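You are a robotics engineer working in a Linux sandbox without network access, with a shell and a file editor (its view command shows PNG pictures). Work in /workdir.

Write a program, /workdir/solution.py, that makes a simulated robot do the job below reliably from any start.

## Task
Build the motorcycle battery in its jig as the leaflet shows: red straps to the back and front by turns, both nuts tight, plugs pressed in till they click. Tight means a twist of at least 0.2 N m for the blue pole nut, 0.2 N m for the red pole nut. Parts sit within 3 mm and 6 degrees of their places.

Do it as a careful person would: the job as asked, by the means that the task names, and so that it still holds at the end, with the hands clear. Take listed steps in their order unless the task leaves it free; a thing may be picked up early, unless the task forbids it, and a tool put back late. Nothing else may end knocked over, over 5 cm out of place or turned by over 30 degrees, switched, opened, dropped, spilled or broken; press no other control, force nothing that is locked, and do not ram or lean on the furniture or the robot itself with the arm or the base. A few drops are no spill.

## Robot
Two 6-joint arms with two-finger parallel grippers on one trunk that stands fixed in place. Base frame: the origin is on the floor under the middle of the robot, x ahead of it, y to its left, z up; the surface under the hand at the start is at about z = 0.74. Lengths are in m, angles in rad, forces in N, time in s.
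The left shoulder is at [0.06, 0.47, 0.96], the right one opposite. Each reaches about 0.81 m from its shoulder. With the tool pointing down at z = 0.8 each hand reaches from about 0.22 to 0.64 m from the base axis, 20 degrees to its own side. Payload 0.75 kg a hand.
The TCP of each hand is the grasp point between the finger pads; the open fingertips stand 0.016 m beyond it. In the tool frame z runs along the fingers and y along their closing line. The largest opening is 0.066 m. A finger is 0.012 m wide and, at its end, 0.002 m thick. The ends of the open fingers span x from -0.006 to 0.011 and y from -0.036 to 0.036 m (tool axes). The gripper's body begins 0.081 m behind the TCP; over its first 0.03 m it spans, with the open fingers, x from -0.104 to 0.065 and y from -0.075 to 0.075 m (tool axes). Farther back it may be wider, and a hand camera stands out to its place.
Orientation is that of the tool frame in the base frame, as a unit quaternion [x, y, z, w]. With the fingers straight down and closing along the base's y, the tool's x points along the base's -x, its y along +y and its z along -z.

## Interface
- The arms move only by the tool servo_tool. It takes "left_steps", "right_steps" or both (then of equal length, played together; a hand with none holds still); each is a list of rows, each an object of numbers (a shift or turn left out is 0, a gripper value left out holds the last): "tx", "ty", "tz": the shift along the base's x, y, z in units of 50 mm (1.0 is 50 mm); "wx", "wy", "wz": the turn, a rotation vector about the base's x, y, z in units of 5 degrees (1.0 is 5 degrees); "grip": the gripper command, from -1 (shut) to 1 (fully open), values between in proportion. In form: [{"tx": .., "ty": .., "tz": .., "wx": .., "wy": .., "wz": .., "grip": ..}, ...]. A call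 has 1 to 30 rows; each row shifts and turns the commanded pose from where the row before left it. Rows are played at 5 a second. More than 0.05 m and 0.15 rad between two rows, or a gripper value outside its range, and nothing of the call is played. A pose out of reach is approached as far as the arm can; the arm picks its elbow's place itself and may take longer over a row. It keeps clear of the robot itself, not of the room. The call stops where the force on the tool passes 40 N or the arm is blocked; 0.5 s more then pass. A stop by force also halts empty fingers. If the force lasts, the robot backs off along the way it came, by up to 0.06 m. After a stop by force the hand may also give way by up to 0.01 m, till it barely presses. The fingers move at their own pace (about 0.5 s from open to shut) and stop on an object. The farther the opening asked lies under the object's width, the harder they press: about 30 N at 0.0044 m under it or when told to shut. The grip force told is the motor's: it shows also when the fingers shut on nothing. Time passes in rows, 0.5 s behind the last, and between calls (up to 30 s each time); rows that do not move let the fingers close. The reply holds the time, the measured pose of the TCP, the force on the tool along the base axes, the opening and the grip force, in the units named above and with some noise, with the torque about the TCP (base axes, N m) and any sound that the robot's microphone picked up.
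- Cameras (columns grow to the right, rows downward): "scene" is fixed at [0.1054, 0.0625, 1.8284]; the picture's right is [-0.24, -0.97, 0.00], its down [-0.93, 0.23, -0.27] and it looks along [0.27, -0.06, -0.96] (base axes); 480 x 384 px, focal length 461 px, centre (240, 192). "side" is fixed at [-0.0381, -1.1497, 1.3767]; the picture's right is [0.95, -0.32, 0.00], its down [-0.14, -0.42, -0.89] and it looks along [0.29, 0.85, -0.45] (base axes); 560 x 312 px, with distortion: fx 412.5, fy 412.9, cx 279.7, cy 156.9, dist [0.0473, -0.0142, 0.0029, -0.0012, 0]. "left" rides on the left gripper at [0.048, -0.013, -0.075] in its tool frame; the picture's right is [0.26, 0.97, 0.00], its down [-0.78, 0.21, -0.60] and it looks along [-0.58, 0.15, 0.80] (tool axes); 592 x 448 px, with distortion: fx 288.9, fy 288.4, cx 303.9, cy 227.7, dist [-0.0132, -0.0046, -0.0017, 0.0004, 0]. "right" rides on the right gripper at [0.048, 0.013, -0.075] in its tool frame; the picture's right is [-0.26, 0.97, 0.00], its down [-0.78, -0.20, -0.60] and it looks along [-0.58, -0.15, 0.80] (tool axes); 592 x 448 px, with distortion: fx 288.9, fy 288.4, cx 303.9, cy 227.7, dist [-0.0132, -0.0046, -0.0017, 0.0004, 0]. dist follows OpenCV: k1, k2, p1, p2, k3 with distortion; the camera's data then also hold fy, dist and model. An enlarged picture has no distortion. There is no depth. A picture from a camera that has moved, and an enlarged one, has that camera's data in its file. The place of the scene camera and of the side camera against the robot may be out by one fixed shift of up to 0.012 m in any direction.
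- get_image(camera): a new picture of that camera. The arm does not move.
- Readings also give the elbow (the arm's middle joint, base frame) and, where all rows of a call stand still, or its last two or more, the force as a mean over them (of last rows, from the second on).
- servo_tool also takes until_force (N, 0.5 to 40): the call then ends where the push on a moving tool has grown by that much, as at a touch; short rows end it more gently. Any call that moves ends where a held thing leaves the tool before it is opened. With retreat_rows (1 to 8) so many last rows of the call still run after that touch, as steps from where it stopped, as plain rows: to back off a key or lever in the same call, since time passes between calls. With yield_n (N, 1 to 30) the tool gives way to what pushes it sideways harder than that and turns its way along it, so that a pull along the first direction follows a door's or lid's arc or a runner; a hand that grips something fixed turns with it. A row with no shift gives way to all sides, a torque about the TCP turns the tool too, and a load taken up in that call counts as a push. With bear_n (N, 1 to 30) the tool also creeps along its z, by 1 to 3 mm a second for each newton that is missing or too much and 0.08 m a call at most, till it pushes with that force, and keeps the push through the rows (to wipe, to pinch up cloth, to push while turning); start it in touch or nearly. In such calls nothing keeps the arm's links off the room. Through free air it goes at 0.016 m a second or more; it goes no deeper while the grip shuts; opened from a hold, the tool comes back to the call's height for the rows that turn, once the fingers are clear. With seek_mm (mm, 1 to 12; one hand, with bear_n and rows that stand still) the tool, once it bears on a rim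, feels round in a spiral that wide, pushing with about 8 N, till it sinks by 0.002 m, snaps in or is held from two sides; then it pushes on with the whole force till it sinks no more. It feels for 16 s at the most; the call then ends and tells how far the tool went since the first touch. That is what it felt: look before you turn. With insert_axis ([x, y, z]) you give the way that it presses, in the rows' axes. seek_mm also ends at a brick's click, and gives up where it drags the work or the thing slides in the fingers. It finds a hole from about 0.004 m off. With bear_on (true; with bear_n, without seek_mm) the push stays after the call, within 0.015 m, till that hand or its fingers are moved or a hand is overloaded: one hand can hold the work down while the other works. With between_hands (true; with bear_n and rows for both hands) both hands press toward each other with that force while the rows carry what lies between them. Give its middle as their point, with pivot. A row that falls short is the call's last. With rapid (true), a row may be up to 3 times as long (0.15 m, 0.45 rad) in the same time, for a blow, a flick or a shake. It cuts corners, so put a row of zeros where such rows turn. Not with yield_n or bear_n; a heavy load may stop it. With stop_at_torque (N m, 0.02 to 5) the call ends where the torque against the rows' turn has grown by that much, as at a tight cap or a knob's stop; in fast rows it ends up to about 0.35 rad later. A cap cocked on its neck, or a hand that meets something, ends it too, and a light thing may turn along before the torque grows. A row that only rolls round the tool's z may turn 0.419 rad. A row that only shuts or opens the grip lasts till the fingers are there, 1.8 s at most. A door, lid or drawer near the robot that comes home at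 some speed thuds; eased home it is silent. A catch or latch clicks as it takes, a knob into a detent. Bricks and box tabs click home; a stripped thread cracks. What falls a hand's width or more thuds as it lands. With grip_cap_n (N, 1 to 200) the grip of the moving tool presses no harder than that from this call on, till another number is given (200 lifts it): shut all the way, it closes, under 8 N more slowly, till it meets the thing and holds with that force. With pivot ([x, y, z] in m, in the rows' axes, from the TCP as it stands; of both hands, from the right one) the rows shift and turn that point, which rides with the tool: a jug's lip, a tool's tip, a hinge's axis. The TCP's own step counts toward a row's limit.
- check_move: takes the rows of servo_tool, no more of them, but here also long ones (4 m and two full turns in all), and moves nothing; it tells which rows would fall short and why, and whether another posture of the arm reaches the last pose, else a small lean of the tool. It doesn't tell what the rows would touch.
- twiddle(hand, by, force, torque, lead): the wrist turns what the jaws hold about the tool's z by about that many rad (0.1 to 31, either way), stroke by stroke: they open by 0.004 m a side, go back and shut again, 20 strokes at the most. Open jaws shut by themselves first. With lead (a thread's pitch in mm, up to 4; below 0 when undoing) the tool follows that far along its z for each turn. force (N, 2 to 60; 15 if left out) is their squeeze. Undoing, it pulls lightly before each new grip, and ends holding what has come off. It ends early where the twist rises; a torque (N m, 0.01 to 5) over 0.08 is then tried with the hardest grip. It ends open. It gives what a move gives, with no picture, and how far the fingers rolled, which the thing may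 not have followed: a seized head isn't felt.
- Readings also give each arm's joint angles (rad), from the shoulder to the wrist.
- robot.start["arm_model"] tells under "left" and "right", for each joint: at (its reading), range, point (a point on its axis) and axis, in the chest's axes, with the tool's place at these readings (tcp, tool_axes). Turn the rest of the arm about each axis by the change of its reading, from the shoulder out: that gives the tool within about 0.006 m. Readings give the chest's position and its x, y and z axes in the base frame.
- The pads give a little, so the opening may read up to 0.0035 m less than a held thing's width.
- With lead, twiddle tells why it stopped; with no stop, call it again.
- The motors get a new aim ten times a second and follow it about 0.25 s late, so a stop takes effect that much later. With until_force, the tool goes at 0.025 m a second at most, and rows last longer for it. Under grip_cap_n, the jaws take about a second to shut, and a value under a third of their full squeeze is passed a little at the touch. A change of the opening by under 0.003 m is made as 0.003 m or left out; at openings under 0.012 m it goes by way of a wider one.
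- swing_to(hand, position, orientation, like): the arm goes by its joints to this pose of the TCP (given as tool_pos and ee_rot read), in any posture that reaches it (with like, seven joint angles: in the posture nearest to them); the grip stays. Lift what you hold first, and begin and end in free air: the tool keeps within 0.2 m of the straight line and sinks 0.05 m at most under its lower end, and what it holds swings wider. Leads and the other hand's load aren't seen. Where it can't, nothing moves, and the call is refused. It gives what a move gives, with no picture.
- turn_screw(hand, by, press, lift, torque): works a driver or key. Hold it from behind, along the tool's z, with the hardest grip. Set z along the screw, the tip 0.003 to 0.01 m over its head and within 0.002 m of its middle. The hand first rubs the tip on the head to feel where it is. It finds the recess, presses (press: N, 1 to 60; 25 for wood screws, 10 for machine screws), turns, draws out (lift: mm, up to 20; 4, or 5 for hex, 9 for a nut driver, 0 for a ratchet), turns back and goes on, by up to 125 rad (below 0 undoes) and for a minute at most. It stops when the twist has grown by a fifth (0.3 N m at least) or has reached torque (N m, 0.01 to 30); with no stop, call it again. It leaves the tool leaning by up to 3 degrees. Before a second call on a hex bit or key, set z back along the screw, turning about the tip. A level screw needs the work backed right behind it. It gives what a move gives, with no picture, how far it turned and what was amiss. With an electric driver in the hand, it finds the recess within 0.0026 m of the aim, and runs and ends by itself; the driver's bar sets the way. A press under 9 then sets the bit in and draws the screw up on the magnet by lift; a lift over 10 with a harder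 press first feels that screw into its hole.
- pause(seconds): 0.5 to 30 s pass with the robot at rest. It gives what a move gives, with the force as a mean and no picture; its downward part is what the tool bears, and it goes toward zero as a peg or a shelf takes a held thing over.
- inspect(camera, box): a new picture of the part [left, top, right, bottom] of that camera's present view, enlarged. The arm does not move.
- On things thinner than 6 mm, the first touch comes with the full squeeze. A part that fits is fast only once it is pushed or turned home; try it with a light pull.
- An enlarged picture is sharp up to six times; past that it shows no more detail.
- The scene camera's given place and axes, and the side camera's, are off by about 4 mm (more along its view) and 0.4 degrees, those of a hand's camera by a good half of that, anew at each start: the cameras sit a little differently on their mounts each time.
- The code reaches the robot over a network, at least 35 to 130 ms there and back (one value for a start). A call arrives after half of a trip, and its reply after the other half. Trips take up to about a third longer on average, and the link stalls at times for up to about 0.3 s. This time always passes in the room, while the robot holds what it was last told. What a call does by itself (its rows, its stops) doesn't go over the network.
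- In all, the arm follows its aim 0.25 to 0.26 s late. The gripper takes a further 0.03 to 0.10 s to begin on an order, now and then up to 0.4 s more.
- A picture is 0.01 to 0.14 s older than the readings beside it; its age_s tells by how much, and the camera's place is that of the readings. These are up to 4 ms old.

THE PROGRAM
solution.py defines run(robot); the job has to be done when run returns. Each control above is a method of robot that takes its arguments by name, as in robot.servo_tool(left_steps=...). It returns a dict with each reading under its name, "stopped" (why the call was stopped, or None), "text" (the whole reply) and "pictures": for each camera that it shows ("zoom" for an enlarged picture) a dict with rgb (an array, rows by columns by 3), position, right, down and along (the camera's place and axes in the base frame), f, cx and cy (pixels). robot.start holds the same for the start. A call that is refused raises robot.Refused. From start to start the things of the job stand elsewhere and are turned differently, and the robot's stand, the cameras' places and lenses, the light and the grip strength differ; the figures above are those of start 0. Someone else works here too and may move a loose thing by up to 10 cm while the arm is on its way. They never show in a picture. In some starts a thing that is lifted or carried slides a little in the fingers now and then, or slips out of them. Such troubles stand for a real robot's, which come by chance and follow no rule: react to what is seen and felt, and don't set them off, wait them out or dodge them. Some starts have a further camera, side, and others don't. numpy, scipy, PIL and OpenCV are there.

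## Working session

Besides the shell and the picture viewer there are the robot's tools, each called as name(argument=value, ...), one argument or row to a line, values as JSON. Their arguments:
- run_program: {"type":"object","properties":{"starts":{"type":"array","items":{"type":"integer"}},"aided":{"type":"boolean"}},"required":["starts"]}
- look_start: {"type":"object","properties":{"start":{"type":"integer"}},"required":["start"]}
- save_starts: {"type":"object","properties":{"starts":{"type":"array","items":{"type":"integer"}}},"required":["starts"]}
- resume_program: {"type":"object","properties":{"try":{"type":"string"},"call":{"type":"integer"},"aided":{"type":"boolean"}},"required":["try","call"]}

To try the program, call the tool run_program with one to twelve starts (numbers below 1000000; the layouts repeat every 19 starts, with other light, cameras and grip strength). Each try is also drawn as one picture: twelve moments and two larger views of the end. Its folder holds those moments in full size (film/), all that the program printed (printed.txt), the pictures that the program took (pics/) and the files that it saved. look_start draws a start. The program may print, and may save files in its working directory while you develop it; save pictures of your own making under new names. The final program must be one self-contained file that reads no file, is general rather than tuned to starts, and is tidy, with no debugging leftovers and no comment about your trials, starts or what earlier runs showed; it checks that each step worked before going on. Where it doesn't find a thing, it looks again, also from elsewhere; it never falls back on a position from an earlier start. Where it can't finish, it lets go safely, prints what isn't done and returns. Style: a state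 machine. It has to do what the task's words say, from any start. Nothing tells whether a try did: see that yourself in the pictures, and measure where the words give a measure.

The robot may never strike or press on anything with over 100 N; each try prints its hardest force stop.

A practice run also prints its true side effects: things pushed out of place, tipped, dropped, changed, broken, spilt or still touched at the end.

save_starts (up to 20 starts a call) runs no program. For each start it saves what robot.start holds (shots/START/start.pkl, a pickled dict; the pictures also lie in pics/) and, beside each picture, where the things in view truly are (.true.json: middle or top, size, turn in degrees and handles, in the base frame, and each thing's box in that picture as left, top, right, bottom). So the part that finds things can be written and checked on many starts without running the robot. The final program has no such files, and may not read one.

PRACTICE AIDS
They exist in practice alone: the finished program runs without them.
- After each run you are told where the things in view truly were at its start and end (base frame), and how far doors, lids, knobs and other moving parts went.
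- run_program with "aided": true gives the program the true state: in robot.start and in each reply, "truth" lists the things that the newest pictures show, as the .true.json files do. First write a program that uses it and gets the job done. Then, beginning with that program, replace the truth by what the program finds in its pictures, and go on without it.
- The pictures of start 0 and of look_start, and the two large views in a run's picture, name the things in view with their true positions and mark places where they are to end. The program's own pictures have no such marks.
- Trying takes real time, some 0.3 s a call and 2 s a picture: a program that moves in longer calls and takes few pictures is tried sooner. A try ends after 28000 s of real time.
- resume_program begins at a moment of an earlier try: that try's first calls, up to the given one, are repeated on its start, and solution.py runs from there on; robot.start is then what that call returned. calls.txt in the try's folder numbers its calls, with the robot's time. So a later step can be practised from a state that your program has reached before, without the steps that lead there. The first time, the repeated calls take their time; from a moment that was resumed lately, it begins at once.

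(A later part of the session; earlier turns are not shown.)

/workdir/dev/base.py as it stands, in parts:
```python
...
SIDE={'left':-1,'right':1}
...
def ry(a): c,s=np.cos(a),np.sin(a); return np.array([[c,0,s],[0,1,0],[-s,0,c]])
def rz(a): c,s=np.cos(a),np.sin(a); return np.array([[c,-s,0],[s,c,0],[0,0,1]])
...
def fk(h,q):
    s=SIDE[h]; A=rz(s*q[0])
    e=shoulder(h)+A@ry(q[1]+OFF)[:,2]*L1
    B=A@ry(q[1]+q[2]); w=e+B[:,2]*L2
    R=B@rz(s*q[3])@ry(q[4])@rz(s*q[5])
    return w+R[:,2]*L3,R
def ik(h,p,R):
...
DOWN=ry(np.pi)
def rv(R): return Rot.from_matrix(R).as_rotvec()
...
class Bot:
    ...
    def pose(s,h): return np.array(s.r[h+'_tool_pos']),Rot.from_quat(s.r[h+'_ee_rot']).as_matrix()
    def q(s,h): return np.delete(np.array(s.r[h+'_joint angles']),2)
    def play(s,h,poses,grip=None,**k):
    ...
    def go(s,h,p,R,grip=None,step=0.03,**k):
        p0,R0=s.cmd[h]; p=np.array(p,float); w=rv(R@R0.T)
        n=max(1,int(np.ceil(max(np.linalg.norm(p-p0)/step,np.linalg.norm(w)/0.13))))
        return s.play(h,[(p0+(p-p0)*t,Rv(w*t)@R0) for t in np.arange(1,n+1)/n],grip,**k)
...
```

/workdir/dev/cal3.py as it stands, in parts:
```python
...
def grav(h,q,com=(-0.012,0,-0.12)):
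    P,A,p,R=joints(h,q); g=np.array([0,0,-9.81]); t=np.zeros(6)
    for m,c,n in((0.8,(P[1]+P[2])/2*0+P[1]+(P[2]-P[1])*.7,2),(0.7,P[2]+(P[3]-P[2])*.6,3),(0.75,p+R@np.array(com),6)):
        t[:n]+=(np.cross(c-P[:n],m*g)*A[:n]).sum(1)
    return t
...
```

```bash
cd /workdir/dev; cat > t.py <<'E'
from base import *
D=pickle.load(open('../runs/008_start6/data.pkl','rb'))
h='left'
for l in D['log'][1:]:
    if 'name' in l: print(l['name']); continue
    r=l['r']; q=np.delete(np.array(r[h+'_joint angles']),2); c=ik(h,*l['cmd'])
    print('%.1f'%r['time_s'],np.round((l['cmd'][0]-[.42,.1,.94])*1000,1),np.round((q-c)*1000).astype(int),np.round((np.array(r[h+'_tool_pos'])-l['cmd'][0])*1000,1),r[h+'_contact_force'])
E
python3 t.py
```

```text
4.2 [0. 0. 0.] [-1  2 -1  0 22 -8] [-2.5  4.  -0.3] [-2.3, 2.3, -1.1]
5.3 [0.  1.8 0. ] [  1   8 -22   0  24  -5] [-0.1 -0.   1.9] [-0.3, -0.8, 0.2]
6.5 [-1.4  1.8  0. ] [ -1  13 -19   0  25  -7] [-0.2  1.  -0.9] [1.9, -1.2, 0.7]
7.6 [-0.8 -0.3  0. ] [ -3   4 -12   0  19  -9] [0.2 2.3 1. ] [0.5, -0.4, 0.3]
8.9 [ 1.3 -0.4  0. ] [  0   4 -18   0  24  -6] [-0.2  0.8  4.1] [-0.1, -0.3, 0.9]
10.1 [ 0.2 -1.9  0. ] [ -3   6 -25   0  28  -7] [1.  1.3 4.6] [0.2, -1.0, 1.4]
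11.2 [1.  0.2 0. ] [  1  10 -17   0  23  -3] [-0.9  0.5  0.6] [1.2, -0.7, 0.7]
12.4 [-0.7  1.2  0. ] [  0  18 -20   0  26  -4] [-0.5  0.5 -2.1] [1.6, -1.1, 0.7]
13.6 [-0.8 -0.2  0. ] [ -2  12 -16   0  24  -6] [-0.5  1.9 -1.6] [3.1, -2.2, 1.1]
14.7 [-1.5 -0.4  0. ] [ -1  13 -16   0  22  -4] [-0.6  1.4 -2.3] [1.6, -1.2, 0.8]
15.9 [-1.2 -1.   0. ] [ -1  11 -25   0  26  -4] [0.2 0.4 1.2] [0.8, -0.2, 0.7]
17.1 [ 1.  -0.9  0. ] [  2   7 -22   0  25  -3] [-0.9 -0.5  3.8] [0.6, -0.2, 1.9]
18.2 [-0.1  1.9  0. ] [  2  18 -25   0  27  -3] [-1.5 -0.9 -1.1] [1.4, -1.5, 1.8]
A
20.6 [1.8 0.9 0. ] [  4   9 -20   0  23  -1] [-1.9 -1.2  1.6] [0.3, -0.7, 1.2]
22.9 [ 0.2 -0.9  0. ] [ -1   9 -21   0  23  -6] [0.  0.4 1.9] [0.2, -0.5, 1.7]
25.3 [-1.4  1.9  0. ] [  1  20 -19   0  23  -4] [-1.   0.1 -4.5] [2.3, -2.0, 0.6]
27.7 [ 0.1 -1.5  0. ] [ -2   7 -22   0  24  -5] [0.5 0.3 3. ] [0.8, -1.4, 1.4]
30.0 [0.5 1.1 0. ] [  2  14 -21   0  24  -3] [-1.3 -0.3 -0.7] [1.6, -1.1, 1.0]
32.4 [0.5 1.7 0. ] [  3  16 -21   0  25  -2] [-1.6 -0.6 -1.5] [1.4, -1.4, 1.3]
34.8 [-1.8  0.1  0. ] [ -1  16 -20   0  22  -4] [ 0.2  1.  -2.6] [1.8, -2.5, 0.6]
37.1 [-0.2 -1.8  0. ] [ -1   7 -19   0  24  -4] [-0.   1.1  2.3] [0.0, -0.1, 1.4]
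39.5 [0.6 1.4 0. ] [  3  15 -22   0  25  -2] [-1.5 -1.   0. ] [1.2, -1.3, 0.9]
41.9 [ 0.4 -1.   0. ] [ -1   8 -22  -2  24  -4] [-0.2  0.3  2.6] [1.6, -0.3, 1.6]
44.2 [1.4 0.  0. ] [  2   8 -15  -2  20  -1] [-1.8 -0.   0.4] [1.0, -0.6, 0.6]
46.6 [0. 1. 0.] [  1  15 -20  -2  20  -2] [-0.8 -0.4 -2. ] [1.3, -1.7, 1.2]
B
48.8 [-1.4  1.3  0. ] [  0  18 -14  -2  22  -3] [-0.9  1.1 -5. ] [1.9, -2.8, 0.7]
50.9 [0.7 1.1 0. ] [  2  13 -17  -2  23  -1] [-1.8 -0.  -1. ] [1.4, -1.7, 1.0]
53.1 [-1.2  1.2  0. ] [  0  17 -16  -2  23  -3] [-1.   1.1 -3.9] [2.3, -1.1, 0.3]
55.3 [-1.2 -1.7  0. ] [ -4   9 -15  -2  21  -7] [ 0.6  2.4 -0.2] [1.0, -1.3, 0.8]
57.4 [1.4 1.4 0. ] [  1  10 -20  -2  23  -4] [-0.2  0.2  0.6] [0.2, -1.5, 0.5]
59.6 [ 1.5 -0.1  0. ] [ -1   7 -16  -2  22  -6] [0.1 1.4 1.5] [1.1, -1.1, 0.3]
61.8 [-0.9 -2.   0. ] [ -2   9 -21  -2  23  -4] [0.6 1.  2.2] [0.5, -1.0, 1.0]
63.9 [0.6 0.9 0. ] [  2  13 -11  -2  21  -3] [-2.3  1.  -3.2] [1.6, -1.2, 1.2]
66.1 [ 1.3 -0.9  0. ] [  1   6 -17  -2  20  -4] [-0.4 -0.2  2.7] [0.2, 0.2, 1.3]
68.2 [-1.1  0.6  0. ] [ -1  17 -18  -2  24  -4] [-0.5  0.8 -3. ] [0.1, 0.1, 0.3]
70.4 [1.2 1.9 0. ] [  4  14 -30  -2  27  -1] [-0.8 -2.4  1.7] [0.7, -1.2, 1.2]
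72.6 [-1.4 -0.1  0. ] [ -2  16 -26  -2  26  -5] [0.9 0.8 0. ] [2.0, -1.9, 0.8]
C
73.3 [ 1.6 -0.3  0. ] [  2   7 -10  -2  19  -1] [-2.1  1.  -0.1] [-1.1, 1.0, 0.0]
74.1 [ 0.4 -1.9  0. ] [-2  5 -8 -2 18 -5] [-0.9  2.6 -0.2] [-1.2, 2.0, -0.5]
74.9 [0.7 1.7 0. ] [  3  15 -22  -2  24   0] [-1.4 -1.3 -1.1] [1.4, -0.9, 1.8]
75.6 [1.3 1.5 0. ] [  4  13 -18  -2  23   1] [-2.  -1.1 -1.3] [1.4, -0.5, 1.2]
76.4 [ 0.6 -1.   0. ] [-1  7 -8 -2 19 -4] [-1.3  1.5 -1.4] [-0.3, 1.5, 0.6]
77.2 [ 1.1 -1.2  0. ] [ 0  7 -5 -2 17 -3] [-1.8  1.6 -1.5] [-3.1, 2.7, -0.5]
77.9 [ 1.3 -1.7  0. ] [-1  5 -2 -2 15 -4] [-1.9  2.  -1.5] [-2.6, 3.4, -2.1]
78.7 [ 1.3 -1.3  0. ] [ 0  6 -4 -2 16 -3] [-1.9  1.6 -1.4] [-3.6, 2.6, 0.2]
79.5 [-0.5 -0.7  0. ] [ -2  13 -17  -2  22  -5] [-0.1  1.  -1.5] [1.4, -1.3, 0.8]
80.2 [ 0.8 -1.3  0. ] [-1  8 -7 -2 18 -4] [-1.4  1.6 -1.6] [-1.0, 1.1, -0.5]
81.0 [-0.4 -2.   0. ] [ -3   9 -10  -2  19  -6] [-0.2  2.3 -1.6] [-0.3, 1.0, 0.2]
81.8 [-1.  -0.3  0. ] [ -2  16 -18  -2  21  -5] [ 0.1  0.9 -2.5] [2.0, -1.9, 0.6]
D
83.1 [-1.6  0.5  0. ] [ -2  20 -18  -2  23  -5] [-0.   0.9 -4.1] [2.0, -1.9, 0.6]
84.5 [-0.5  0.9  0. ] [  0  18 -15  -2  21  -3] [-1.2  0.5 -4.2] [0.6, -0.8, 0.1]
85.8 [ 0.6 -0.3  0. ] [ 0 11 -5 -2 18 -3] [-2.3  1.7 -4. ] [-2.4, 1.5, -0.7]
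87.2 [1.5 0.5 0. ] [ 3 11 -6 -2 18 -2] [-3.   0.8 -3.5] [-1.8, 2.6, -0.1]
88.6 [ 1.2 -0.6  0. ] [ 1  9 -5 -2 18 -4] [-2.1  1.4 -2.5] [-3.3, 2.4, -1.2]
90.0 [ 0.2 -1.2  0. ] [ -1  10 -10  -2  19  -6] [-1.   1.9 -2.2] [-3.1, 1.5, -1.4]
91.3 [ 2. -1.  0.] [ 1  7 -6 -2 19 -4] [-2.   1.4 -0.9] [-1.6, 2.9, -1.5]
92.7 [-1.  -1.7  0. ] [ -4  14 -18  -2  23  -7] [ 1.   2.1 -1. ] [-1.7, 0.6, -0.3]
94.0 [-1.   1.1  0. ] [  0  22 -23  -2  24  -3] [-0.   0.3 -3.8] [2.1, -1.8, 0.6]
95.4 [ 0.8 -1.5  0. ] [-1  9 -8 -2 18 -4] [-0.9  1.9 -1.4] [-3.3, 3.2, 0.2]
96.8 [-0.5 -0.3  0. ] [ -1  17 -21  -2  23  -4] [ 0.4  0.6 -1.4] [-0.9, 0.5, 1.2]
98.2 [ 0.7 -0.2  0. ] [  1  14 -18  -2  21  -2] [-0.8  0.5 -1.4] [-0.6, 0.5, 0.0]
E
```

```bash
cd /workdir/dev; cat > e5.py <<'E'
def run(robot):
    b=Bot(robot); rng=np.random.default_rng(2); out=[]
    print({k:v for k,v in robot.start['arm_model']['left'].items()} if isinstance(robot.start['arm_model']['left'],dict) else robot.start['arm_model']['left'])
    for h in SIDE:
        p=np.array([0.3,-0.35*SIDE[h],1.05]); b.r=robot.swing_to(hand=h,position=list(p),orientation=[0,1,0,0]); b.cmd[h]=(p,DOWN); print(b.r['text'][:400])
    for h in SIDE:
        n=0
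        while n<26:
            p=np.array([rng.uniform(.25,.5),-SIDE[h]*rng.uniform(0,.42),rng.uniform(.95,1.02)])
            R=rz(rng.uniform(-1.2,1.2)+0.4*SIDE[h])@ry(-rng.uniform(-.3,.6))@DOWN; q=ik(h,p,R)
            if q is None or q[2]<0.7 or q[4]<0.5 or q[4]>2.1 or abs(q[5])>2.5: continue
            n+=1; d=rng.choice([-1,1],6)*np.array([.02,.05,.04,.03,.03,.03])
            b.go(h,*fk(h,q-d),step=0.04)
            for sg in(1,-1):
                b.play(h,[fk(h,q-d*t*sg if sg>0 else q-d*(1-t)) for t in(.6,.3,.1,0,0)])
                out.append(dict(h=h,cmd=b.cmd[h],d=d*sg,r={k:v for k,v in b.r.items() if k not in('pictures','truth')}))
        b.go(h,[0.3,-0.35*SIDE[h],1.05],DOWN)
    pickle.dump(out,open('fr.pkl','wb'))
E
cat base.py e5.py > ../solution.py
```

```text
(no output)
```

run_program(
  starts=[6,0,11],
)

```text
start 6: the program ran to its end; ended at 285 s after 160 calls; force stops 0; side effects: none; picture: runs/009_start6/film.png
truly, at the start (base frame, m): minus end group middle [0.39, 0.352, 0.816], turned -90.0 degrees; small plate group middle [0.39, 0.46, 0.8], turned -90.0 degrees; small plate group middle [0.39, 0.28, 0.8], turned -90.0 degrees; small plate group middle [0.39, 0.388, 0.8], turned -90.0 degrees; small plate group middle [0.39, 0.316, 0.8], turned -90.0 degrees; plus end group middle [0.39, 0.424, 0.816], turned 90.0 degrees; small battery cover middle [0.477, -0.177, 0.758], turned 100.0 degrees; post seal middle [0.223, -0.28, 0.744], turned 173.0 degrees; terminal bush middle [0.228, -0.122, 0.744], turned 140.0 degrees; post seal middle [0.397, -0.06, 0.744], turned 34.0 degrees; terminal bush middle [0.443, -0.287, 0.744], turned -51.0 degrees; blue pole nut middle [0.274, -0.066, 0.747],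 turned -120.0 degrees; red pole nut middle [0.271, -0.141, 0.747], turned -71.0 degrees; filler plug middle [0.294, -0.263, 0.759], turned -90.0 degrees; filler plug middle [0.33, -0.263, 0.759], turned -90.0 degrees; filler plug middle [0.366, -0.263, 0.759], turned -90.0 degrees
truly, at the end (base frame, m): minus end group middle [0.39, 0.352, 0.816], turned -90.0 degrees; small plate group middle [0.39, 0.46, 0.8], turned -90.0 degrees; small plate group middle [0.39, 0.28, 0.8], turned -90.0 degrees; small plate group middle [0.39, 0.388, 0.8], turned -90.0 degrees; small plate group middle [0.39, 0.316, 0.8], turned -90.0 degrees; plus end group middle [0.39, 0.424, 0.816], turned 90.0 degrees; small battery cover middle [0.477, -0.177, 0.758], turned 100.0 degrees; post seal middle [0.223, -0.28, 0.744], turned 173.0 degrees; terminal bush middle [0.228, -0.122, 0.744], turned 140.0 degrees; post seal middle [0.397, -0.06, 0.744], turned 34.0 degrees; terminal bush middle [0.443, -0.287, 0.744], turned -51.0 degrees; blue pole nut middle [0.274, -0.066, 0.747], turned -120.0 degrees; red pole nut middle [0.271, -0.141, 0.747], turned -71.0 degrees; filler plug middle [0.294, -0.263, 0.759], turned -90.0 degrees; filler plug middle [0.33, -0.263, 0.759], turned -90.0 degrees; filler plug middle [0.366, -0.263, 0.759], turned -90.0 degrees
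{'at': [0.72571, 0.19408, 0.0, 1.39783, -0.0007, 1.56608, 0.72187], 'range': [[-3.05433, 3.05433], [-1.81514, 1.22173], [0.0, 0.0], [0.03491, 3.10669], [-3.05433, 3.05433], [-1.8326, 2.19911], [-3.05433, 3.05433]], 'point': [[0.06, 0.47, -0.048], [0.06, 0.47, 0.0], [0.06, 0.47, 0.0], [0.147, 0.3928, 0.2829], [0.2966, 0.2601, 0.2786], [0.3714, 0.1937, 0.2765], [0.3701, 0.1949, 0.1718]], 'axis': [[0.0, 0.0, -1.0], [0.6637, 0.748, 0.0], [0.0, 0.0, 0.0], [0.6637, 0.748, 0.0], [-0.7478, 0.6635, 0.0211], [0.6637, 0.748, 0.0007], [0.0118, -0.0114, 0.9999]], 'slides': [False, False, False, False, False, False, False], 'tcp': [0.3691, 0.196, 0.0768], 'tool_axes': [[-0.9999, 0.003, 0.011], [0.0032, 0.9999, 0.0114], [-0.011, 0.0114, -0.9999]]}
time_s: 1.4
left_tool_pos: [0.301, 0.3489, 1.0461]
left_ee_rot: [0.002, 1.0, 0.003, -0.008]
left_contact_force: [2.4, -1.2, 1.2]
left_torque: [0.02, 0.07, 0.05]
left_opening: 0.0659
left_gripper_force: 0.1
left_joint angles: [0.464, -0.283, 0.0, 1.916, 0.002, 1.525, 0.461]
left_elbow: [0.0362, 0.4821, 1.2648]
right_tool_pos: [0.3316, -0.1187, 1.0263]
right_ee_rot: [-0.002, 1.0, -0.005, -0.005]
rig
time_s: 2.9
left_tool_pos: [0.3005, 0.3492, 1.0456]
left_ee_rot: [0.002, 1.0, 0.004, -0.009]
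left_contact_force: [2.0, -1.4, 0.4]
left_torque: [0.01, 0.08, 0.0]
left_opening: 0.0659
left_gripper_force: 0.1
left_joint angles: [0.464, -0.283, 0.0, 1.92, 0.002, 1.524, 0.459]
left_elbow: [0.0362, 0.4821, 1.2648]
right_tool_pos: [0.3004, -0.3484, 1.046]
right_ee_rot: [-0.002, 1.0, -0.003, -0.009]
right

start 0: the program ran to its end; ended at 290 s after 160 calls; force stops 0; side effects: none; picture: runs/009_start0/film.png
truly, at the start (base frame, m): minus end group middle [0.39, 0.302, 0.816], turned -90.0 degrees; small plate group middle [0.39, 0.41, 0.8], turned -90.0 degrees; small plate group middle [0.39, 0.23, 0.8], turned -90.0 degrees; small plate group middle [0.39, 0.338, 0.8], turned -90.0 degrees; small plate group middle [0.39, 0.266, 0.8], turned -90.0 degrees; plus end group middle [0.39, 0.374, 0.816], turned 90.0 degrees; small battery cover middle [0.424, -0.155, 0.758], turned -174.0 degrees; post seal middle [0.257, 0.112, 0.744], turned -129.0 degrees; terminal bush middle [0.246, -0.205, 0.744], turned 84.0 degrees; post seal middle [0.337, -0.44, 0.744], turned 69.0 degrees; terminal bush middle [0.519, 0.029, 0.744], turned -179.0 degrees; blue pole nut middle [0.377, -0.248, 0.747], turned 30.0 degrees; red pole nut middle [0.306, -0.234, 0.747], turned -73.0 degrees; filler plug middle [0.294, -0.313, 0.759], turned -90.0 degrees; filler plug middle [0.33, -0.313, 0.759], turned -90.0 degrees; filler plug middle [0.366, -0.313, 0.759], turned -90.0 degrees
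truly, at the end (base frame, m): minus end group middle [0.39, 0.302, 0.816], turned -90.0 degrees; small plate group middle [0.39, 0.41, 0.8], turned -90.0 degrees; small plate group middle [0.39, 0.23, 0.8], turned -90.0 degrees; small plate group middle [0.39, 0.338, 0.8], turned -90.0 degrees; small plate group middle [0.39, 0.266, 0.8], turned -90.0 degrees; plus end group middle [0.39, 0.374, 0.816], turned 90.0 degrees; small battery cover middle [0.424, -0.155, 0.758], turned -174.0 degrees; post seal middle [0.257, 0.112, 0.744], turned -129.0 degrees; terminal bush middle [0.246, -0.205, 0.744], turned 84.0 degrees; post seal middle [0.337, -0.44, 0.744], turned 69.0 degrees; terminal bush middle [0.519, 0.029, 0.744], turned -179.0 degrees; blue pole nut middle [0.377, -0.248, 0.747], turned 30.0 degrees; red pole nut middle [0.306, -0.234, 0.747], turned -73.0 degrees; filler plug middle [0.294, -0.313, 0.759], turned -90.0 degrees; filler plug middle [0.33, -0.313, 0.759], turned -90.0 degrees; filler plug middle [0.366, -0.313, 0.759], turned -90.0 degrees
{'at': [1.07285, 0.39444, 0.0, 1.04161, 0.00192, 1.72247, 1.06936], 'range': [[-3.05433, 3.05433], [-1.81514, 1.22173], [0.0, 0.0], [0.03491, 3.10669], [-3.05433, 3.05433], [-1.8326, 2.19911], [-3.05433, 3.05433]], 'point': [[0.06, 0.47, -0.048], [0.06, 0.47, 0.0], [0.06, 0.47, 0.0], [0.1413, 0.3204, 0.2541], [0.236, 0.1463, 0.281], [0.2833, 0.0592, 0.2944], [0.2823, 0.0607, 0.1897]], 'axis': [[0.0, 0.0, -1.0], [0.8786, 0.4776, 0.0], [0.0, 0.0, 0.0], [0.8786, 0.4776, 0.0], [-0.4733, 0.8706, -0.1344], [0.8787, 0.4774, -0.0019], [0.0097, -0.0138, 0.9999]], 'slides': [False, False, False, False, False, False, False], 'tcp': [0.2814, 0.062, 0.0947], 'tool_axes': [[-1.0, 0.0029, 0.0089], [0.003, 0.9999, 0.0138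], [-0.0089, 0.0138, -0.9999]]}
time_s: 1.8
left_tool_pos: [0.3007, 0.3487, 1.0454]
left_ee_rot: [0.001, 1.0, 0.005, -0.009]
left_contact_force: [1.5, -0.8, 1.7]
left_torque: [0.04, 0.05, -0.01]
left_opening: 0.0659
left_gripper_force: 0.0
left_joint angles: [0.468, -0.279, 0.0, 1.916, -0.002, 1.525, 0.466]
left_elbow: [0.037, 0.4819, 1.265]
right_tool_pos: [0.3208, -0.1463, 1.0573]
right_ee_rot: [-0.002, 1.0, -0.005, -0.003]
ri
time_s: 3.2
left_tool_pos: [0.3005, 0.3489, 1.0449]
left_ee_rot: [0.001, 1.0, 0.006, -0.009]
left_contact_force: [1.8, -1.0, 0.4]
left_torque: [0.04, 0.05, 0.01]
left_opening: 0.0659
left_gripper_force: 0.2
left_joint angles: [0.468, -0.281, 0.0, 1.918, -0.002, 1.525, 0.466]
left_elbow: [0.037, 0.4819, 1.265]
right_tool_pos: [0.3006, -0.3492, 1.0452]
right_ee_rot: [0.0, 1.0, -0.004, -0.011]
right_

start 11: the program ran to its end; ended at 299 s after 160 calls; force stops 0; side effects: none; picture: runs/009_start11/film.png
truly, at the start (base frame, m): minus end group middle [0.44, 0.302, 0.816], turned -90.0 degrees; small plate group middle [0.44, 0.41, 0.8], turned -90.0 degrees; small plate group middle [0.44, 0.23, 0.8], turned -90.0 degrees; small plate group middle [0.44, 0.338, 0.8], turned -90.0 degrees; small plate group middle [0.44, 0.266, 0.8], turned -90.0 degrees; plus end group middle [0.44, 0.374, 0.816], turned 90.0 degrees; small battery cover middle [0.535, -0.168, 0.758], turned 126.0 degrees; post seal middle [0.31, 0.068, 0.744], turned 66.0 degrees; terminal bush middle [0.65, -0.306, 0.744], turned 167.0 degrees; post seal middle [0.325, 0.209, 0.744], turned 101.0 degrees; terminal bush middle [0.552, 0.003, 0.744], turned 147.0 degrees; blue pole nut middle [0.383, -0.186, 0.747], turned -55.0 degrees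; red pole nut middle [0.353, -0.109, 0.747], turned -103.0 degrees; filler plug middle [0.344, -0.313, 0.759], turned -90.0 degrees; filler plug middle [0.38, -0.313, 0.759], turned -90.0 degrees; filler plug middle [0.416, -0.313, 0.759], turned -90.0 degrees
truly, at the end (base frame, m): minus end group middle [0.44, 0.302, 0.816], turned -90.0 degrees; small plate group middle [0.44, 0.41, 0.8], turned -90.0 degrees; small plate group middle [0.44, 0.23, 0.8], turned -90.0 degrees; small plate group middle [0.44, 0.338, 0.8], turned -90.0 degrees; small plate group middle [0.44, 0.266, 0.8], turned -90.0 degrees; plus end group middle [0.44, 0.374, 0.816], turned 90.0 degrees; small battery cover middle [0.535, -0.168, 0.758], turned 126.0 degrees; post seal middle [0.31, 0.068, 0.744], turned 66.0 degrees; terminal bush middle [0.65, -0.306, 0.744], turned 167.0 degrees; post seal middle [0.325, 0.209, 0.744], turned 101.0 degrees; terminal bush middle [0.552, 0.003, 0.744], turned 147.0 degrees; blue pole nut middle [0.383, -0.186, 0.747], turned -55.0 degrees; red pole nut middle [0.353, -0.109, 0.747], turned -103.0 degrees; filler plug middle [0.344, -0.313, 0.759], turned -90.0 degrees; filler plug middle [0.38, -0.313, 0.759], turned -90.0 degrees; filler plug middle [0.416, -0.313, 0.759], turned -90.0 degrees
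{'at': [1.0465, 0.20036, 0.0, 1.23116, 0.00157, 1.72543, 1.04283], 'range': [[-3.05433, 3.05433], [-1.81514, 1.22173], [0.0, 0.0], [0.03491, 3.10669], [-3.05433, 3.05433], [-1.8326, 2.19911], [-3.05433, 3.05433]], 'point': [[0.06, 0.47, -0.0481], [0.06, 0.47, 0.0], [0.06, 0.47, 0.0], [0.1191, 0.3678, 0.2822], [0.2182, 0.1963, 0.3099], [0.2678, 0.1106, 0.3238], [0.2669, 0.1119, 0.2191]], 'axis': [[0.0, 0.0, -1.0], [0.8657, 0.5006, 0.0], [0.0, 0.0, 0.0], [0.8657, 0.5006, 0.0], [-0.4957, 0.8573, -0.1389], [0.8658, 0.5004, -0.0015], [0.009, -0.0125, 0.9999]], 'slides': [False, False, False, False, False, False, False], 'tcp': [0.2661, 0.1131, 0.1241], 'tool_axes': [[-1.0, 0.0032, 0.0082], [0.0033, 0.9999, 0.0124], [-0.0082, 0.0125, -0.9999]]}
time_s: 1.6
left_tool_pos: [0.3012, 0.3495, 1.0452]
left_ee_rot: [-0.001, 1.0, 0.006, -0.009]
left_contact_force: [2.4, -0.8, 1.1]
left_torque: [0.06, 0.06, -0.01]
left_opening: 0.0659
left_gripper_force: 0.0
left_joint angles: [0.466, -0.279, 0.0, 1.916, -0.002, 1.527, 0.466]
left_elbow: [0.0369, 0.4811, 1.265]
right_tool_pos: [0.2997, -0.1877, 1.0971]
right_ee_rot: [-0.002, 1.0, -0.006, -0.004]

time_s: 3.0
left_tool_pos: [0.3008, 0.3495, 1.0447]
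left_ee_rot: [-0.001, 1.0, 0.006, -0.01]
left_contact_force: [1.4, -1.0, 0.6]
left_torque: [0.04, 0.02, 0.04]
left_opening: 0.0659
left_gripper_force: 0.0
left_joint angles: [0.464, -0.279, 0.0, 1.918, -0.002, 1.525, 0.466]
left_elbow: [0.0369, 0.4811, 1.265]
right_tool_pos: [0.3004, -0.3488, 1.0452]
right_ee_rot: [-0.001, 1.0, -0.005, -0.009]
ri
```

```bash
cd /workdir/dev; cat > t.py <<'E'
from base import *
from cal3 import joints,grav
for st in (6,0,11):
  D=pickle.load(open(f'../runs/009_start{st}/fr.pkl','rb'))
  for h in SIDE:
    O=[o for o in D if o['h']==h]
    C=np.array([ik(h,*o['cmd']) for o in O]); Q=np.array([np.delete(np.array(o['r'][h+'_joint angles']),2) for o in O]); G=np.array([grav(h,q) for q in Q]); d=np.sign([o['d'] for o in O])
    E=(C-Q)*1000; s=''
    for j in range(6):
        A=np.c_[np.ones(len(E)),d[:,j],G[:,j]]; x=np.linalg.lstsq(A,E[:,j],rcond=1e-6)[0]; r=E[:,j]-A@x
        s+=' | c%5.1f w%4.1f g%5.1f sd%3.1f'%(x[0],x[1],x[2],r.std())
    print(st,h[0],s)
import sys
for j in (1,2,4):
  print(j); 
  for k in np.argsort(G[::2,j])[::2]*2: print('  g %.2f'%G[k,j],np.round(E[k:k+2,j][np.argsort(d[k:k+2,j])],1),np.round(Q[k],2))
E
python3 t.py
```

```text
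6 l  | c -0.1 w 3.2 g  0.0 sd2.0 | c -3.2 w12.2 g -3.3 sd3.8 | c-28.2 w 6.7 g  7.7 sd3.8 | c  0.2 w 2.5 g-23.8 sd2.7 | c -1.6 w 3.2 g -8.8 sd3.6 | c -0.6 w 2.4 g-141.4 sd3.2
6 r  | c  2.1 w 2.6 g  0.0 sd2.3 | c -7.7 w11.2 g -2.1 sd3.7 | c 15.0 w 6.7 g -6.6 sd3.7 | c -0.9 w 2.9 g -5.8 sd3.4 | c  4.1 w 2.6 g -6.1 sd4.2 | c  4.9 w 1.8 g152.6 sd4.1
0 l  | c  0.5 w 3.1 g  0.0 sd2.6 | c -4.0 w12.1 g -3.2 sd4.1 | c-27.3 w 6.9 g  7.6 sd5.5 | c  0.2 w 2.6 g-17.8 sd2.7 | c -1.5 w 2.9 g -8.6 sd3.6 | c -0.5 w 2.5 g-411.2 sd3.4
0 r  | c  2.1 w 2.2 g  0.0 sd3.0 | c -8.9 w12.7 g -1.9 sd3.9 | c 18.3 w 5.3 g -7.4 sd4.6 | c -0.0 w 2.5 g -3.5 sd3.2 | c  2.5 w 3.7 g  1.4 sd4.1 | c  4.7 w 2.2 g448.9 sd4.5
11 l  | c  0.4 w 3.7 g  0.0 sd2.0 | c -7.2 w12.5 g -2.6 sd3.2 | c-16.8 w 6.5 g  4.3 sd4.0 | c  0.3 w 2.0 g-19.5 sd2.5 | c -1.1 w 1.6 g -4.7 sd3.9 | c -0.3 w 2.6 g 17.2 sd3.3
11 r  | c  1.8 w 2.5 g  0.0 sd2.2 | c -7.0 w10.9 g -2.1 sd3.6 | c  1.8 w 5.9 g -2.6 sd3.6 | c -0.1 w 3.0 g -1.6 sd2.7 | c  2.7 w 2.3 g -6.9 sd3.3 | c  4.8 w 3.5 g237.1 sd3.8
1
  g 1.63 [-15.5  -2.5] [ 0.65 -0.49  2.44 -0.41  0.97  1.1 ]
  g 2.85 [-23.1  -8.1] [ 0.2  -0.32  2.18  0.33  0.92 -0.75]
  g 3.11 [-18.  -3.] [ 0.78 -0.27  2.24 -0.    0.65 -0.01]
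  g 4.08 [-23.9  -7.9] [ 0.5  -0.04  1.98  0.14  1.42  0.54]
  g 4.42 [-24.1  -5.1] [ 0.21 -0.03  1.76 -0.08  1.44 -1.36]
  g 4.78 [-22.4  -5.4] [0.8  0.06 1.85 0.18 1.32 1.15]
  g 5.50 [-26.  -6.] [ 0.81  0.14  1.64 -0.1   1.29  0.79]
  g 6.41 [-36.8  -5.8] [ 0.99  0.32  1.51 -0.35  1.22  1.25]
  g 6.53 [-35.6  -9.6] [ 0.78  0.32  1.56 -0.53  0.93  1.03]
  g 6.60 [-31.2  -7.2] [ 1.08  0.32  1.56 -0.    0.85  0.01]
  g 6.66 [-33.  -9.] [ 1.04  0.37  1.46 -0.52  1.24  1.45]
  g 7.50 [-32.3  -7.3] [0.42 0.55 1.16 0.09 1.58 0.59]
  g 7.90 [-41.5  -9.5] [ 0.9   0.58  1.23 -0.08  0.89  0.17]
2
  g 3.16 [-10.1   3.9] [ 0.5  -0.04  1.98  0.14  1.42  0.54]
  g 3.23 [-17.2  -3.2] [0.8  0.06 1.85 0.18 1.32 1.15]
  g 3.29 [-11.3  -1.3] [ 0.54 -0.24  2.2  -0.37  1.08  1.27]
  g 3.35 [-11.  -2.] [1.02 0.35 1.43 0.16 1.39 1.58]
  g 3.39 [-16.1  -2.1] [ 0.65 -0.49  2.44 -0.41  0.97  1.1 ]
  g 3.40 [-12.6  -2.6] [ 0.21 -0.03  1.76 -0.08  1.44 -1.36]
  g 3.44 [-11.1  -4.1] [ 0.52 -0.31  2.08  0.01  1.39 -0.64]
  g 3.45 [-10.8  -0.8] [ 1.09  0.38  1.31 -0.19  1.43  1.43]
  g 3.48 [-14.1  -0.1] [ 0.63  0.33  1.48  0.02  1.24 -0.23]
  g 3.53 [-15.5   0.5] [ 0.78 -0.27  2.24 -0.    0.65 -0.01]
  g 3.54 [-10.4  -3.4] [ 0.94  0.56  1.15 -0.2   1.32  0.9 ]
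  g 3.57 [-1.7 -0.7] [ 0.82  0.7   0.84  0.15  1.49 -0.78]
  g 3.59 [-20.1  -6.1] [ 1.08  0.32  1.56 -0.    0.85  0.01]
4
  g -0.10 [1.8 4.8] [ 0.27 -0.02  1.86 -0.12  1.6  -0.43]
  g -0.02 [-5.  3.] [0.76 0.2  1.67 0.07 1.45 0.46]
  g -0.02 [3.8 5.8] [0.8  0.06 1.85 0.18 1.32 1.15]
  g 0.00 [-0.3  1.7] [ 0.21 -0.03  1.76 -0.08  1.44 -1.36]
  g 0.02 [-1.9  2.1] [ 1.09  0.38  1.31 -0.19  1.43  1.43]
  g 0.06 [5.6 5.6] [ 0.52 -0.31  2.08  0.01  1.39 -0.64]
  g 0.07 [-1.4  3.6] [ 0.99  0.32  1.51 -0.35  1.22  1.25]
  g 0.12 [2. 2.] [ 0.94  0.56  1.15 -0.2   1.32  0.9 ]
  g 0.14 [2.4 8.4] [ 0.65 -0.49  2.44 -0.41  0.97  1.1 ]
  g 0.18 [-2.3  1.7] [ 0.78  0.32  1.56 -0.53  0.93  1.03]
  g 0.21 [0.5 3.5] [ 0.84 -0.03  1.87 -0.09  1.08  0.35]
  g 0.25 [-5. -2.] [ 0.42  0.09  1.74  0.17  0.99 -0.48]
  g 0.32 [-2.2 -2.2] [ 0.9   0.58  1.23 -0.08  0.89  0.17]
```

```bash
cd /workdir/dev; cat > e6.py <<'E'
def run(robot):
    b=Bot(robot); h='left'
    b.cmd[h]=(b.cmd[h][0]+[0,0,0.0065],DOWN)
    b.go('right',[0.25,-0.4,1.0],DOWN)
    b.go(h,[0.42,0.10,0.94],DOWN); q0=ik(h,*b.cmd[h])
    from cal3 import joints
E
cat > e6.py <<'E'
def run(robot):
    b=Bot(robot); h='left'
    b.cmd[h]=(b.cmd[h][0]+[0,0,0.0065],DOWN)
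    b.go('right',[0.25,-0.4,1.0],DOWN)
    b.go(h,[0.42,0.10,0.94],DOWN); q0=ik(h,*b.cmd[h])
    for name,d,ts in (('w1',[.03,0,0,0,0,0],(1,1,0,0,0)),('wslow',[.03,0,0,0,0,0],(1,1,.6,.3,.2,.1,0,0)),('all',[.03,.05,.04,.03,.04,.03],(1,1,0,0,0)),('down',[0,.0,.04,0,-.05,0],(1,1,0,0,0))):
        print(name); d=np.array(d)
        for k in range(14):
            q=q0+d*k*0.02
            b.play(h,[fk(h,q-d*t) for t in ts])
            print(k,np.round((b.q(h)-q)*1000,1),np.round((b.pose(h)[0]-b.cmd[h][0])*1000,1))
E
cat base.py e6.py > ../solution.py
```

```text
(no output)
```

run_program(
  starts=[6],
)

```text
start 6: the program ran to its end; ended at 101 s after 58 calls; force stops 0; side effects: none; picture: runs/010_start6/film.png
truly, at the start (base frame, m): minus end group middle [0.39, 0.352, 0.816], turned -90.0 degrees; small plate group middle [0.39, 0.46, 0.8], turned -90.0 degrees; small plate group middle [0.39, 0.28, 0.8], turned -90.0 degrees; small plate group middle [0.39, 0.388, 0.8], turned -90.0 degrees; small plate group middle [0.39, 0.316, 0.8], turned -90.0 degrees; plus end group middle [0.39, 0.424, 0.816], turned 90.0 degrees; small battery cover middle [0.477, -0.177, 0.758], turned 100.0 degrees; post seal middle [0.223, -0.28, 0.744], turned 173.0 degrees; terminal bush middle [0.228, -0.122, 0.744], turned 140.0 degrees; post seal middle [0.397, -0.06, 0.744], turned 34.0 degrees; terminal bush middle [0.443, -0.287, 0.744], turned -51.0 degrees; blue pole nut middle [0.274, -0.066, 0.747], turned -120.0 degrees; red pole nut middle [0.271, -0.141, 0.747], turned -71.0 degrees; filler plug middle [0.294, -0.263, 0.759], turned -90.0 degrees; filler plug middle [0.33, -0.263, 0.759], turned -90.0 degrees; filler plug middle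 [0.366, -0.263, 0.759], turned -90.0 degrees
truly, at the end (base frame, m): minus end group middle [0.39, 0.352, 0.816], turned -90.0 degrees; small plate group middle [0.39, 0.46, 0.8], turned -90.0 degrees; small plate group middle [0.39, 0.28, 0.8], turned -90.0 degrees; small plate group middle [0.39, 0.388, 0.8], turned -90.0 degrees; small plate group middle [0.39, 0.316, 0.8], turned -90.0 degrees; plus end group middle [0.39, 0.424, 0.816], turned 90.0 degrees; small battery cover middle [0.477, -0.177, 0.758], turned 100.0 degrees; post seal middle [0.223, -0.28, 0.744], turned 173.0 degrees; terminal bush middle [0.228, -0.122, 0.744], turned 140.0 degrees; post seal middle [0.397, -0.06, 0.744], turned 34.0 degrees; terminal bush middle [0.443, -0.287, 0.744], turned -51.0 degrees; blue pole nut middle [0.274, -0.066, 0.747], turned -120.0 degrees; red pole nut middle [0.271, -0.141, 0.747], turned -71.0 degrees; filler plug middle [0.294, -0.263, 0.759], turned -90.0 degrees; filler plug middle [0.33, -0.263, 0.759], turned -90.0 degrees; filler plug middle [0.366, -0.263, 0.759], turned -90.0 degrees
9]
10 [-0.1 12.1 10.2  0.  -4.9 -5.1] [-1.2  1.8 -8.9]
11 [ 4.3 12.1 10.2 -2.  -2.9 -3.1] [-2.8  0.8 -8.8]
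12 [ 5.7 12.1  8.2 -3.   2.1 -0.1] [-3.1  0.9 -8.1]
13 [ 5.1 12.1  8.2 -2.  -2.9 -3.1] [-2.2  0.2 -8.5]
wslow
0 [-3.1 12.1  6.2 -2.   1.1 -3.1] [-0.   3.2 -8.1]
1 [-3.7 14.1  1.2 -2.   4.1 -3.1] [ 0.7  2.9 -7.2]
2 [-2.3 14.1  1.2 -2.   4.1 -5.1] [ 0.3  2.6 -7.2]
3 [-2.9 14.1 -0.8  0.   4.1 -5.1] [ 0.6  2.6 -7.2]
4 [-2.5 16.1  1.2 -2.   1.1 -1.1] [ 0.8  2.  -7.8]
5 [-3.1 16.1  1.2 -2.   1.1 -7.1] [ 0.8  2.1 -8. ]
6 [-3.7 16.1  1.2  0.   1.1 -5.1] [ 0.6  2.1 -8. ]
7 [-4.3 16.1  1.2  0.   1.1 -7.1] [ 0.7  2.  -8.1]
8 [-2.9 16.1  1.2  0.  -4.9 -3.1] [ 0.4  1.  -8.6]
9 [-3.5 16.1 -0.8 -3.   4.1 -1.1] [ 0.5  2.5 -7.9]
10 [-2.1 17.1 -2.8 -2.   8.1 -5.1] [ 0.3  2.5 -7.8]
11 [-0.7 21.1 -9.8 -3.   6.1 -1.1] [ 1.   1.2 -8. ]
12 [-3.3 21.1 -7.8 -3.   6.1 -5.1] [ 1.6  1.8 -8.2]
13 [-1.9 21.1 -7.8 -2.   6.1 -5.1] [ 1.2  1.6 -8.4]
all
0 [ -3.1  19.1 -17.8  -2.    4.1 -10.1] [ 3.4 -0.5 -3.8]
1 [ 5.3 13.1 -8.6 -5.6 -5.7 -5.7] [ 1.1 -2.5 -4.4]
2 [  4.7  17.1 -14.4  -6.2  -0.5  -1.3] [ 1.  -2.9 -5. ]
3 [  0.1  13.1 -10.2  -3.8  -1.3  -4.9] [ 2.  -1.  -3.2]
4 [ 4.5  8.1 -0.  -0.4 -6.1 -3.5] [-0.9 -2.2 -4.2]
5 [ 3.9  5.1  6.2 -5.  -9.9 -4.1] [-0.8 -1.1 -3.7]
6 [  3.3  20.1 -21.6  -1.6   3.3  -4.7] [ 1.5 -3.5 -3.7]
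7 [  4.7  19.1 -18.4  -4.2   3.5  -4.3] [ 0.9 -2.7 -4.7]
8 [  6.1  15.1 -14.2  -4.8  -0.3  -4.9] [ 0.5 -3.1 -3.2]
9 [  1.5  14.1 -15.   -0.4  -3.1  -8.5] [ 1.5 -3.1 -2.7]
10 [  4.9   9.1  -1.8  -3.  -10.9  -4.1] [-0.  -2.6 -4.1]
11 [ -0.7  13.1  -4.6  -1.6  -0.7 -11.7] [ 0.8  0.2 -5.4]
12 [ 3.7 12.1 -1.4 -2.2 -7.5 -1.3] [-0.3 -2.  -5.1]
13 [ 5.1 17.1 -9.2 -2.8  2.7 -1.9] [-0.7 -2.1 -5.2]
down
0 [ 5.9 30.1 -3.8  0.   2.1 -3.1] [ -2.5  -1.5 -13.9]
1 [ 3.9 28.1 -1.6 -2.  -1.9 -7.1] [ -1.   -0.5 -14.7]
2 [ 1.9 28.1  4.6 -2.  -3.9 -8.1] [ -1.3   0.3 -15.4]
3 [ 1.9 28.1 -5.2  0.   0.1 -7.1] [ -0.8  -0.7 -12.9]
4 [  1.9  28.1 -11.    0.    8.1  -7.1] [ -1.   -0.5 -10.7]
5 [  1.9  28.1 -11.8  -2.    9.1  -7.1] [ -0.9  -0.6 -10. ]
6 [  1.9  26.1 -10.6  -2.    3.1  -7.1] [ -0.   -1.1 -10.6]
7 [ 1.9 26.1 -8.4 -2.   4.1 -8.1] [ -0.6  -0.4 -11.1]
8 [  1.9  26.1 -14.2  -2.   10.1  -3.1] [-0.3 -0.7 -9.5]
9 [ 1.9 26.1 -8.  -2.   4.1 -3.1] [ -0.5  -0.6 -10.7]
10 [ 1.9 26.1 -8.8 -2.   4.1 -5.1] [ -0.4  -0.8 -10.4]
11 [ 1.9 26.1 -9.6 -2.   5.1 -5.1] [-0.4 -0.8 -9.8]
12 [  1.9  24.1 -12.4  -2.    9.1  -5.1] [-0.4 -0.4 -9.7]
13 [  1.9  24.1 -13.2  -2.    7.1  -5.1] [ 0.1 -0.9 -9.3]
```

```bash
cd /workdir; head -16 runs/010_start6/printed.txt; cd dev; cat > e7.py <<'E'
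def run(robot):
    b=Bot(robot); h='left'
    b.cmd[h]=(b.cmd[h][0]+[0,0,0.0065],DOWN)
    b.go('right',[0.25,-0.4,1.0],DOWN)
    b.go(h,[0.42,0.10,0.94],DOWN); q0=ik(h,*b.cmd[h]); d=np.array([.03,.05,.04,.03,.04,.03])
    def rep(name,ts,n=8,split=False,**k):
        out=[]
        for i in range(n):
            if split:
                for t in ts: b.play(h,[fk(h,q0-d*x) for x in t],**k)
            else: b.play(h,[fk(h,q0-d*t) for t in ts],**k)
            out.append(np.r_[(b.pose(h)[0]-b.cmd[h][0])*1000,rv(b.pose(h)[1]@b.cmd[h][1].T)*1000])
        out=np.array(out); print(name,'mean',np.round(out.mean(0),1),'sd',np.round(out.std(0),2)); print(np.round(out[:,:3].T,1))
    rep('same',(1,1,0,0,0))
    rep('nostill',(1,1,0))
    rep('slow',(1,1,.8,.6,.4,.3,.2,.15,.1,.05,0,0))
    rep('split',((1,1),(0,)),split=True)
    rep('until',(1,1,0),until_force=35)
    rep('still',(0,0,0))
    rep('tiny',(0.05,0))
    rep('small',(0.15,0))
E
cat base.py e7.py > ../solution.py
```

```text
w1
0 [ 1.9 10.1  6.2 -2.   4.1 -1.1] [-1.8  1.9 -7. ]
1 [-0.7 10.1  4.2 -2.   4.1 -3.1] [-1.5  1.9 -7. ]
2 [-1.3 10.1  4.2  0.   2.1 -3.1] [-1.1  2.2 -7.1]
3 [ 0.1 10.1  6.2 -2.  -2.9 -5.1] [-0.6  1.6 -7.4]
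4 [-2.5 10.1  6.2  0.  -2.9 -5.1] [-0.4  1.9 -7.5]
5 [-1.1 12.1  6.2  0.  -2.9 -7.1] [-0.8  1.6 -7.8]
6 [ 0.3 12.1  6.2  2.  -2.9 -3.1] [-1.4  1.2 -7.8]
7 [ 2.7 12.1 11.2  0.  -7.9 -3.1] [-1.8  0.3 -8.9]
8 [ 1.1 12.1 11.2  0.  -7.9 -7.1] [-1.3  0.9 -8.9]
9 [-1.5 12.1 11.2  2.  -5.9 -5.1] [-0.9  1.5 -8.9]
10 [-0.1 12.1 10.2  0.  -4.9 -5.1] [-1.2  1.8 -8.9]
11 [ 4.3 12.1 10.2 -2.  -2.9 -3.1] [-2.8  0.8 -8.8]
12 [ 5.7 12.1  8.2 -3.   2.1 -0.1] [-3.1  0.9 -8.1]
13 [ 5.1 12.1  8.2 -2.  -2.9 -3.1] [-2.2  0.2 -8.5]
wslow
```

run_program(
  starts=[6],
)

```text
start 6: the program ran to its end; ended at 126 s after 74 calls; force stops 0; side effects: none; picture: runs/011_start6/film.png
truly, at the start (base frame, m): minus end group middle [0.39, 0.352, 0.816], turned -90.0 degrees; small plate group middle [0.39, 0.46, 0.8], turned -90.0 degrees; small plate group middle [0.39, 0.28, 0.8], turned -90.0 degrees; small plate group middle [0.39, 0.388, 0.8], turned -90.0 degrees; small plate group middle [0.39, 0.316, 0.8], turned -90.0 degrees; plus end group middle [0.39, 0.424, 0.816], turned 90.0 degrees; small battery cover middle [0.477, -0.177, 0.758], turned 100.0 degrees; post seal middle [0.223, -0.28, 0.744], turned 173.0 degrees; terminal bush middle [0.228, -0.122, 0.744], turned 140.0 degrees; post seal middle [0.397, -0.06, 0.744], turned 34.0 degrees; terminal bush middle [0.443, -0.287, 0.744], turned -51.0 degrees; blue pole nut middle [0.274, -0.066, 0.747], turned -120.0 degrees; red pole nut middle [0.271, -0.141, 0.747], turned -71.0 degrees; filler plug middle [0.294, -0.263, 0.759], turned -90.0 degrees; filler plug middle [0.33, -0.263, 0.759], turned -90.0 degrees; filler plug middle [0.366, -0.263, 0.759], turned -90.0 degrees
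truly, at the end (base frame, m): minus end group middle [0.39, 0.352, 0.816], turned -90.0 degrees; small plate group middle [0.39, 0.46, 0.8], turned -90.0 degrees; small plate group middle [0.39, 0.28, 0.8], turned -90.0 degrees; small plate group middle [0.39, 0.388, 0.8], turned -90.0 degrees; small plate group middle [0.39, 0.316, 0.8], turned -90.0 degrees; plus end group middle [0.39, 0.424, 0.816], turned 90.0 degrees; small battery cover middle [0.477, -0.177, 0.758], turned 100.0 degrees; post seal middle [0.223, -0.28, 0.744], turned 173.0 degrees; terminal bush middle [0.228, -0.122, 0.744], turned 140.0 degrees; post seal middle [0.397, -0.06, 0.744], turned 34.0 degrees; terminal bush middle [0.443, -0.287, 0.744], turned -51.0 degrees; blue pole nut middle [0.274, -0.066, 0.747], turned -120.0 degrees; red pole nut middle [0.271, -0.141, 0.747], turned -71.0 degrees; filler plug middle [0.294, -0.263, 0.759], turned -90.0 degrees; filler plug middle [0.33, -0.263, 0.759], turned -90.0 degrees; filler plug middle [0.366, -0.263, 0.759], turned -90.0 degrees
same mean [-0.8  0.7 -2.6  3.2 -0.  -4.7] sd [0.94 0.73 1.78 4.12 4.36 1.39]
[[-1.2 -0.9 -1.8 -1.2  1.3 -1.9 -0.4 -0.6]
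 [ 0.1  0.   1.6  0.9  1.4  1.7 -0.1  0. ]
 [-4.6 -2.2 -3.3 -5.  -1.3 -4.1 -0.7  0.1]]
nostill mean [ 0.3 -1.2 -1.3  0.5 -7.  -5. ] sd [1.01 0.93 0.68 0.87 1.   1.  ]
[[-0.8 -0.4  0.9  0.4 -0.7 -0.1  0.7  2.5]
 [-1.4  0.4 -0.3 -1.5 -0.9 -1.6 -1.7 -2.9]
 [-0.7 -2.1 -1.4 -0.1 -0.5 -1.9 -1.7 -1.6]]
slow mean [ 2.2  1.5 -3.8  4.  -1.7  0.2] sd [0.44 0.53 0.81 2.45 2.33 1.2 ]
[[ 2.3  1.8  2.9  1.5  2.5  2.5  1.8  2.5]
 [ 1.   1.3  0.9  2.3  0.9  1.5  2.3  1.4]
 [-2.7 -4.  -2.8 -4.9 -4.  -3.1 -4.7 -4.5]]
split mean [ 1.6  0.1 -2.9 -0.  -6.2 -5.5] sd [1.32 1.03 1.06 2.24 1.85 1.94]
[[ 3.2  1.9 -0.6  3.7  0.6  1.9  0.7  1.2]
 [-1.8  0.1  0.7  0.1  1.2 -1.2  0.6  1.3]
 [-4.4 -1.2 -4.2 -2.8 -1.9 -2.4 -3.7 -2.4]]
until mean [ 2.6  2.2 -4.2  0.2 -2.5  1.5] sd [1.   1.52 0.82 1.2  1.32 0.87]
[[ 2.1  1.2  1.9  3.9  2.9  2.7  1.6  4.2]
 [ 0.3 -0.1  1.7  3.7  4.7  1.9  2.7  2.9]
 [-4.3 -4.6 -3.6 -5.2 -5.4 -3.2 -4.2 -3. ]]
still mean [ 3.5  3.1 -5.   5.   2.5  2. ] sd [0.23 0.13 0.44 1.   1.32 0.  ]
[[ 3.9  3.8  3.7  3.6  3.5  3.4  3.3  3.2]
 [ 3.2  3.2  3.2  3.2  3.2  3.2  2.9  2.9]
 [-4.3 -4.6 -4.8 -4.9 -5.1 -5.3 -5.5 -5.7]]
tiny mean [ 1.7  2.4 -7.   8.2  6.5  2. ] sd [0.38 0.41 0.29 0.66 0.87 0.  ]
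[[ 2.6  1.8  1.7  1.6  1.4  1.4  1.4  1.4]
 [ 3.3  2.5  2.5  2.3  2.4  2.3  1.9  1.9]
 [-6.5 -7.2 -7.2 -7.3 -7.3 -7.2 -6.7 -6.8]]
small mean [ 1.6  1.5 -8.9  8.   4.7 -0.5] sd [0.27 0.11 0.59 0.   0.97 0.87]
[[ 2.2  1.9  1.6  1.5  1.6  1.6  1.3  1.4]
 [ 1.7  1.5  1.5  1.5  1.3  1.4  1.6  1.5]
 [-7.6 -8.7 -8.8 -8.8 -8.9 -9.  -9.5 -9.7]]
```

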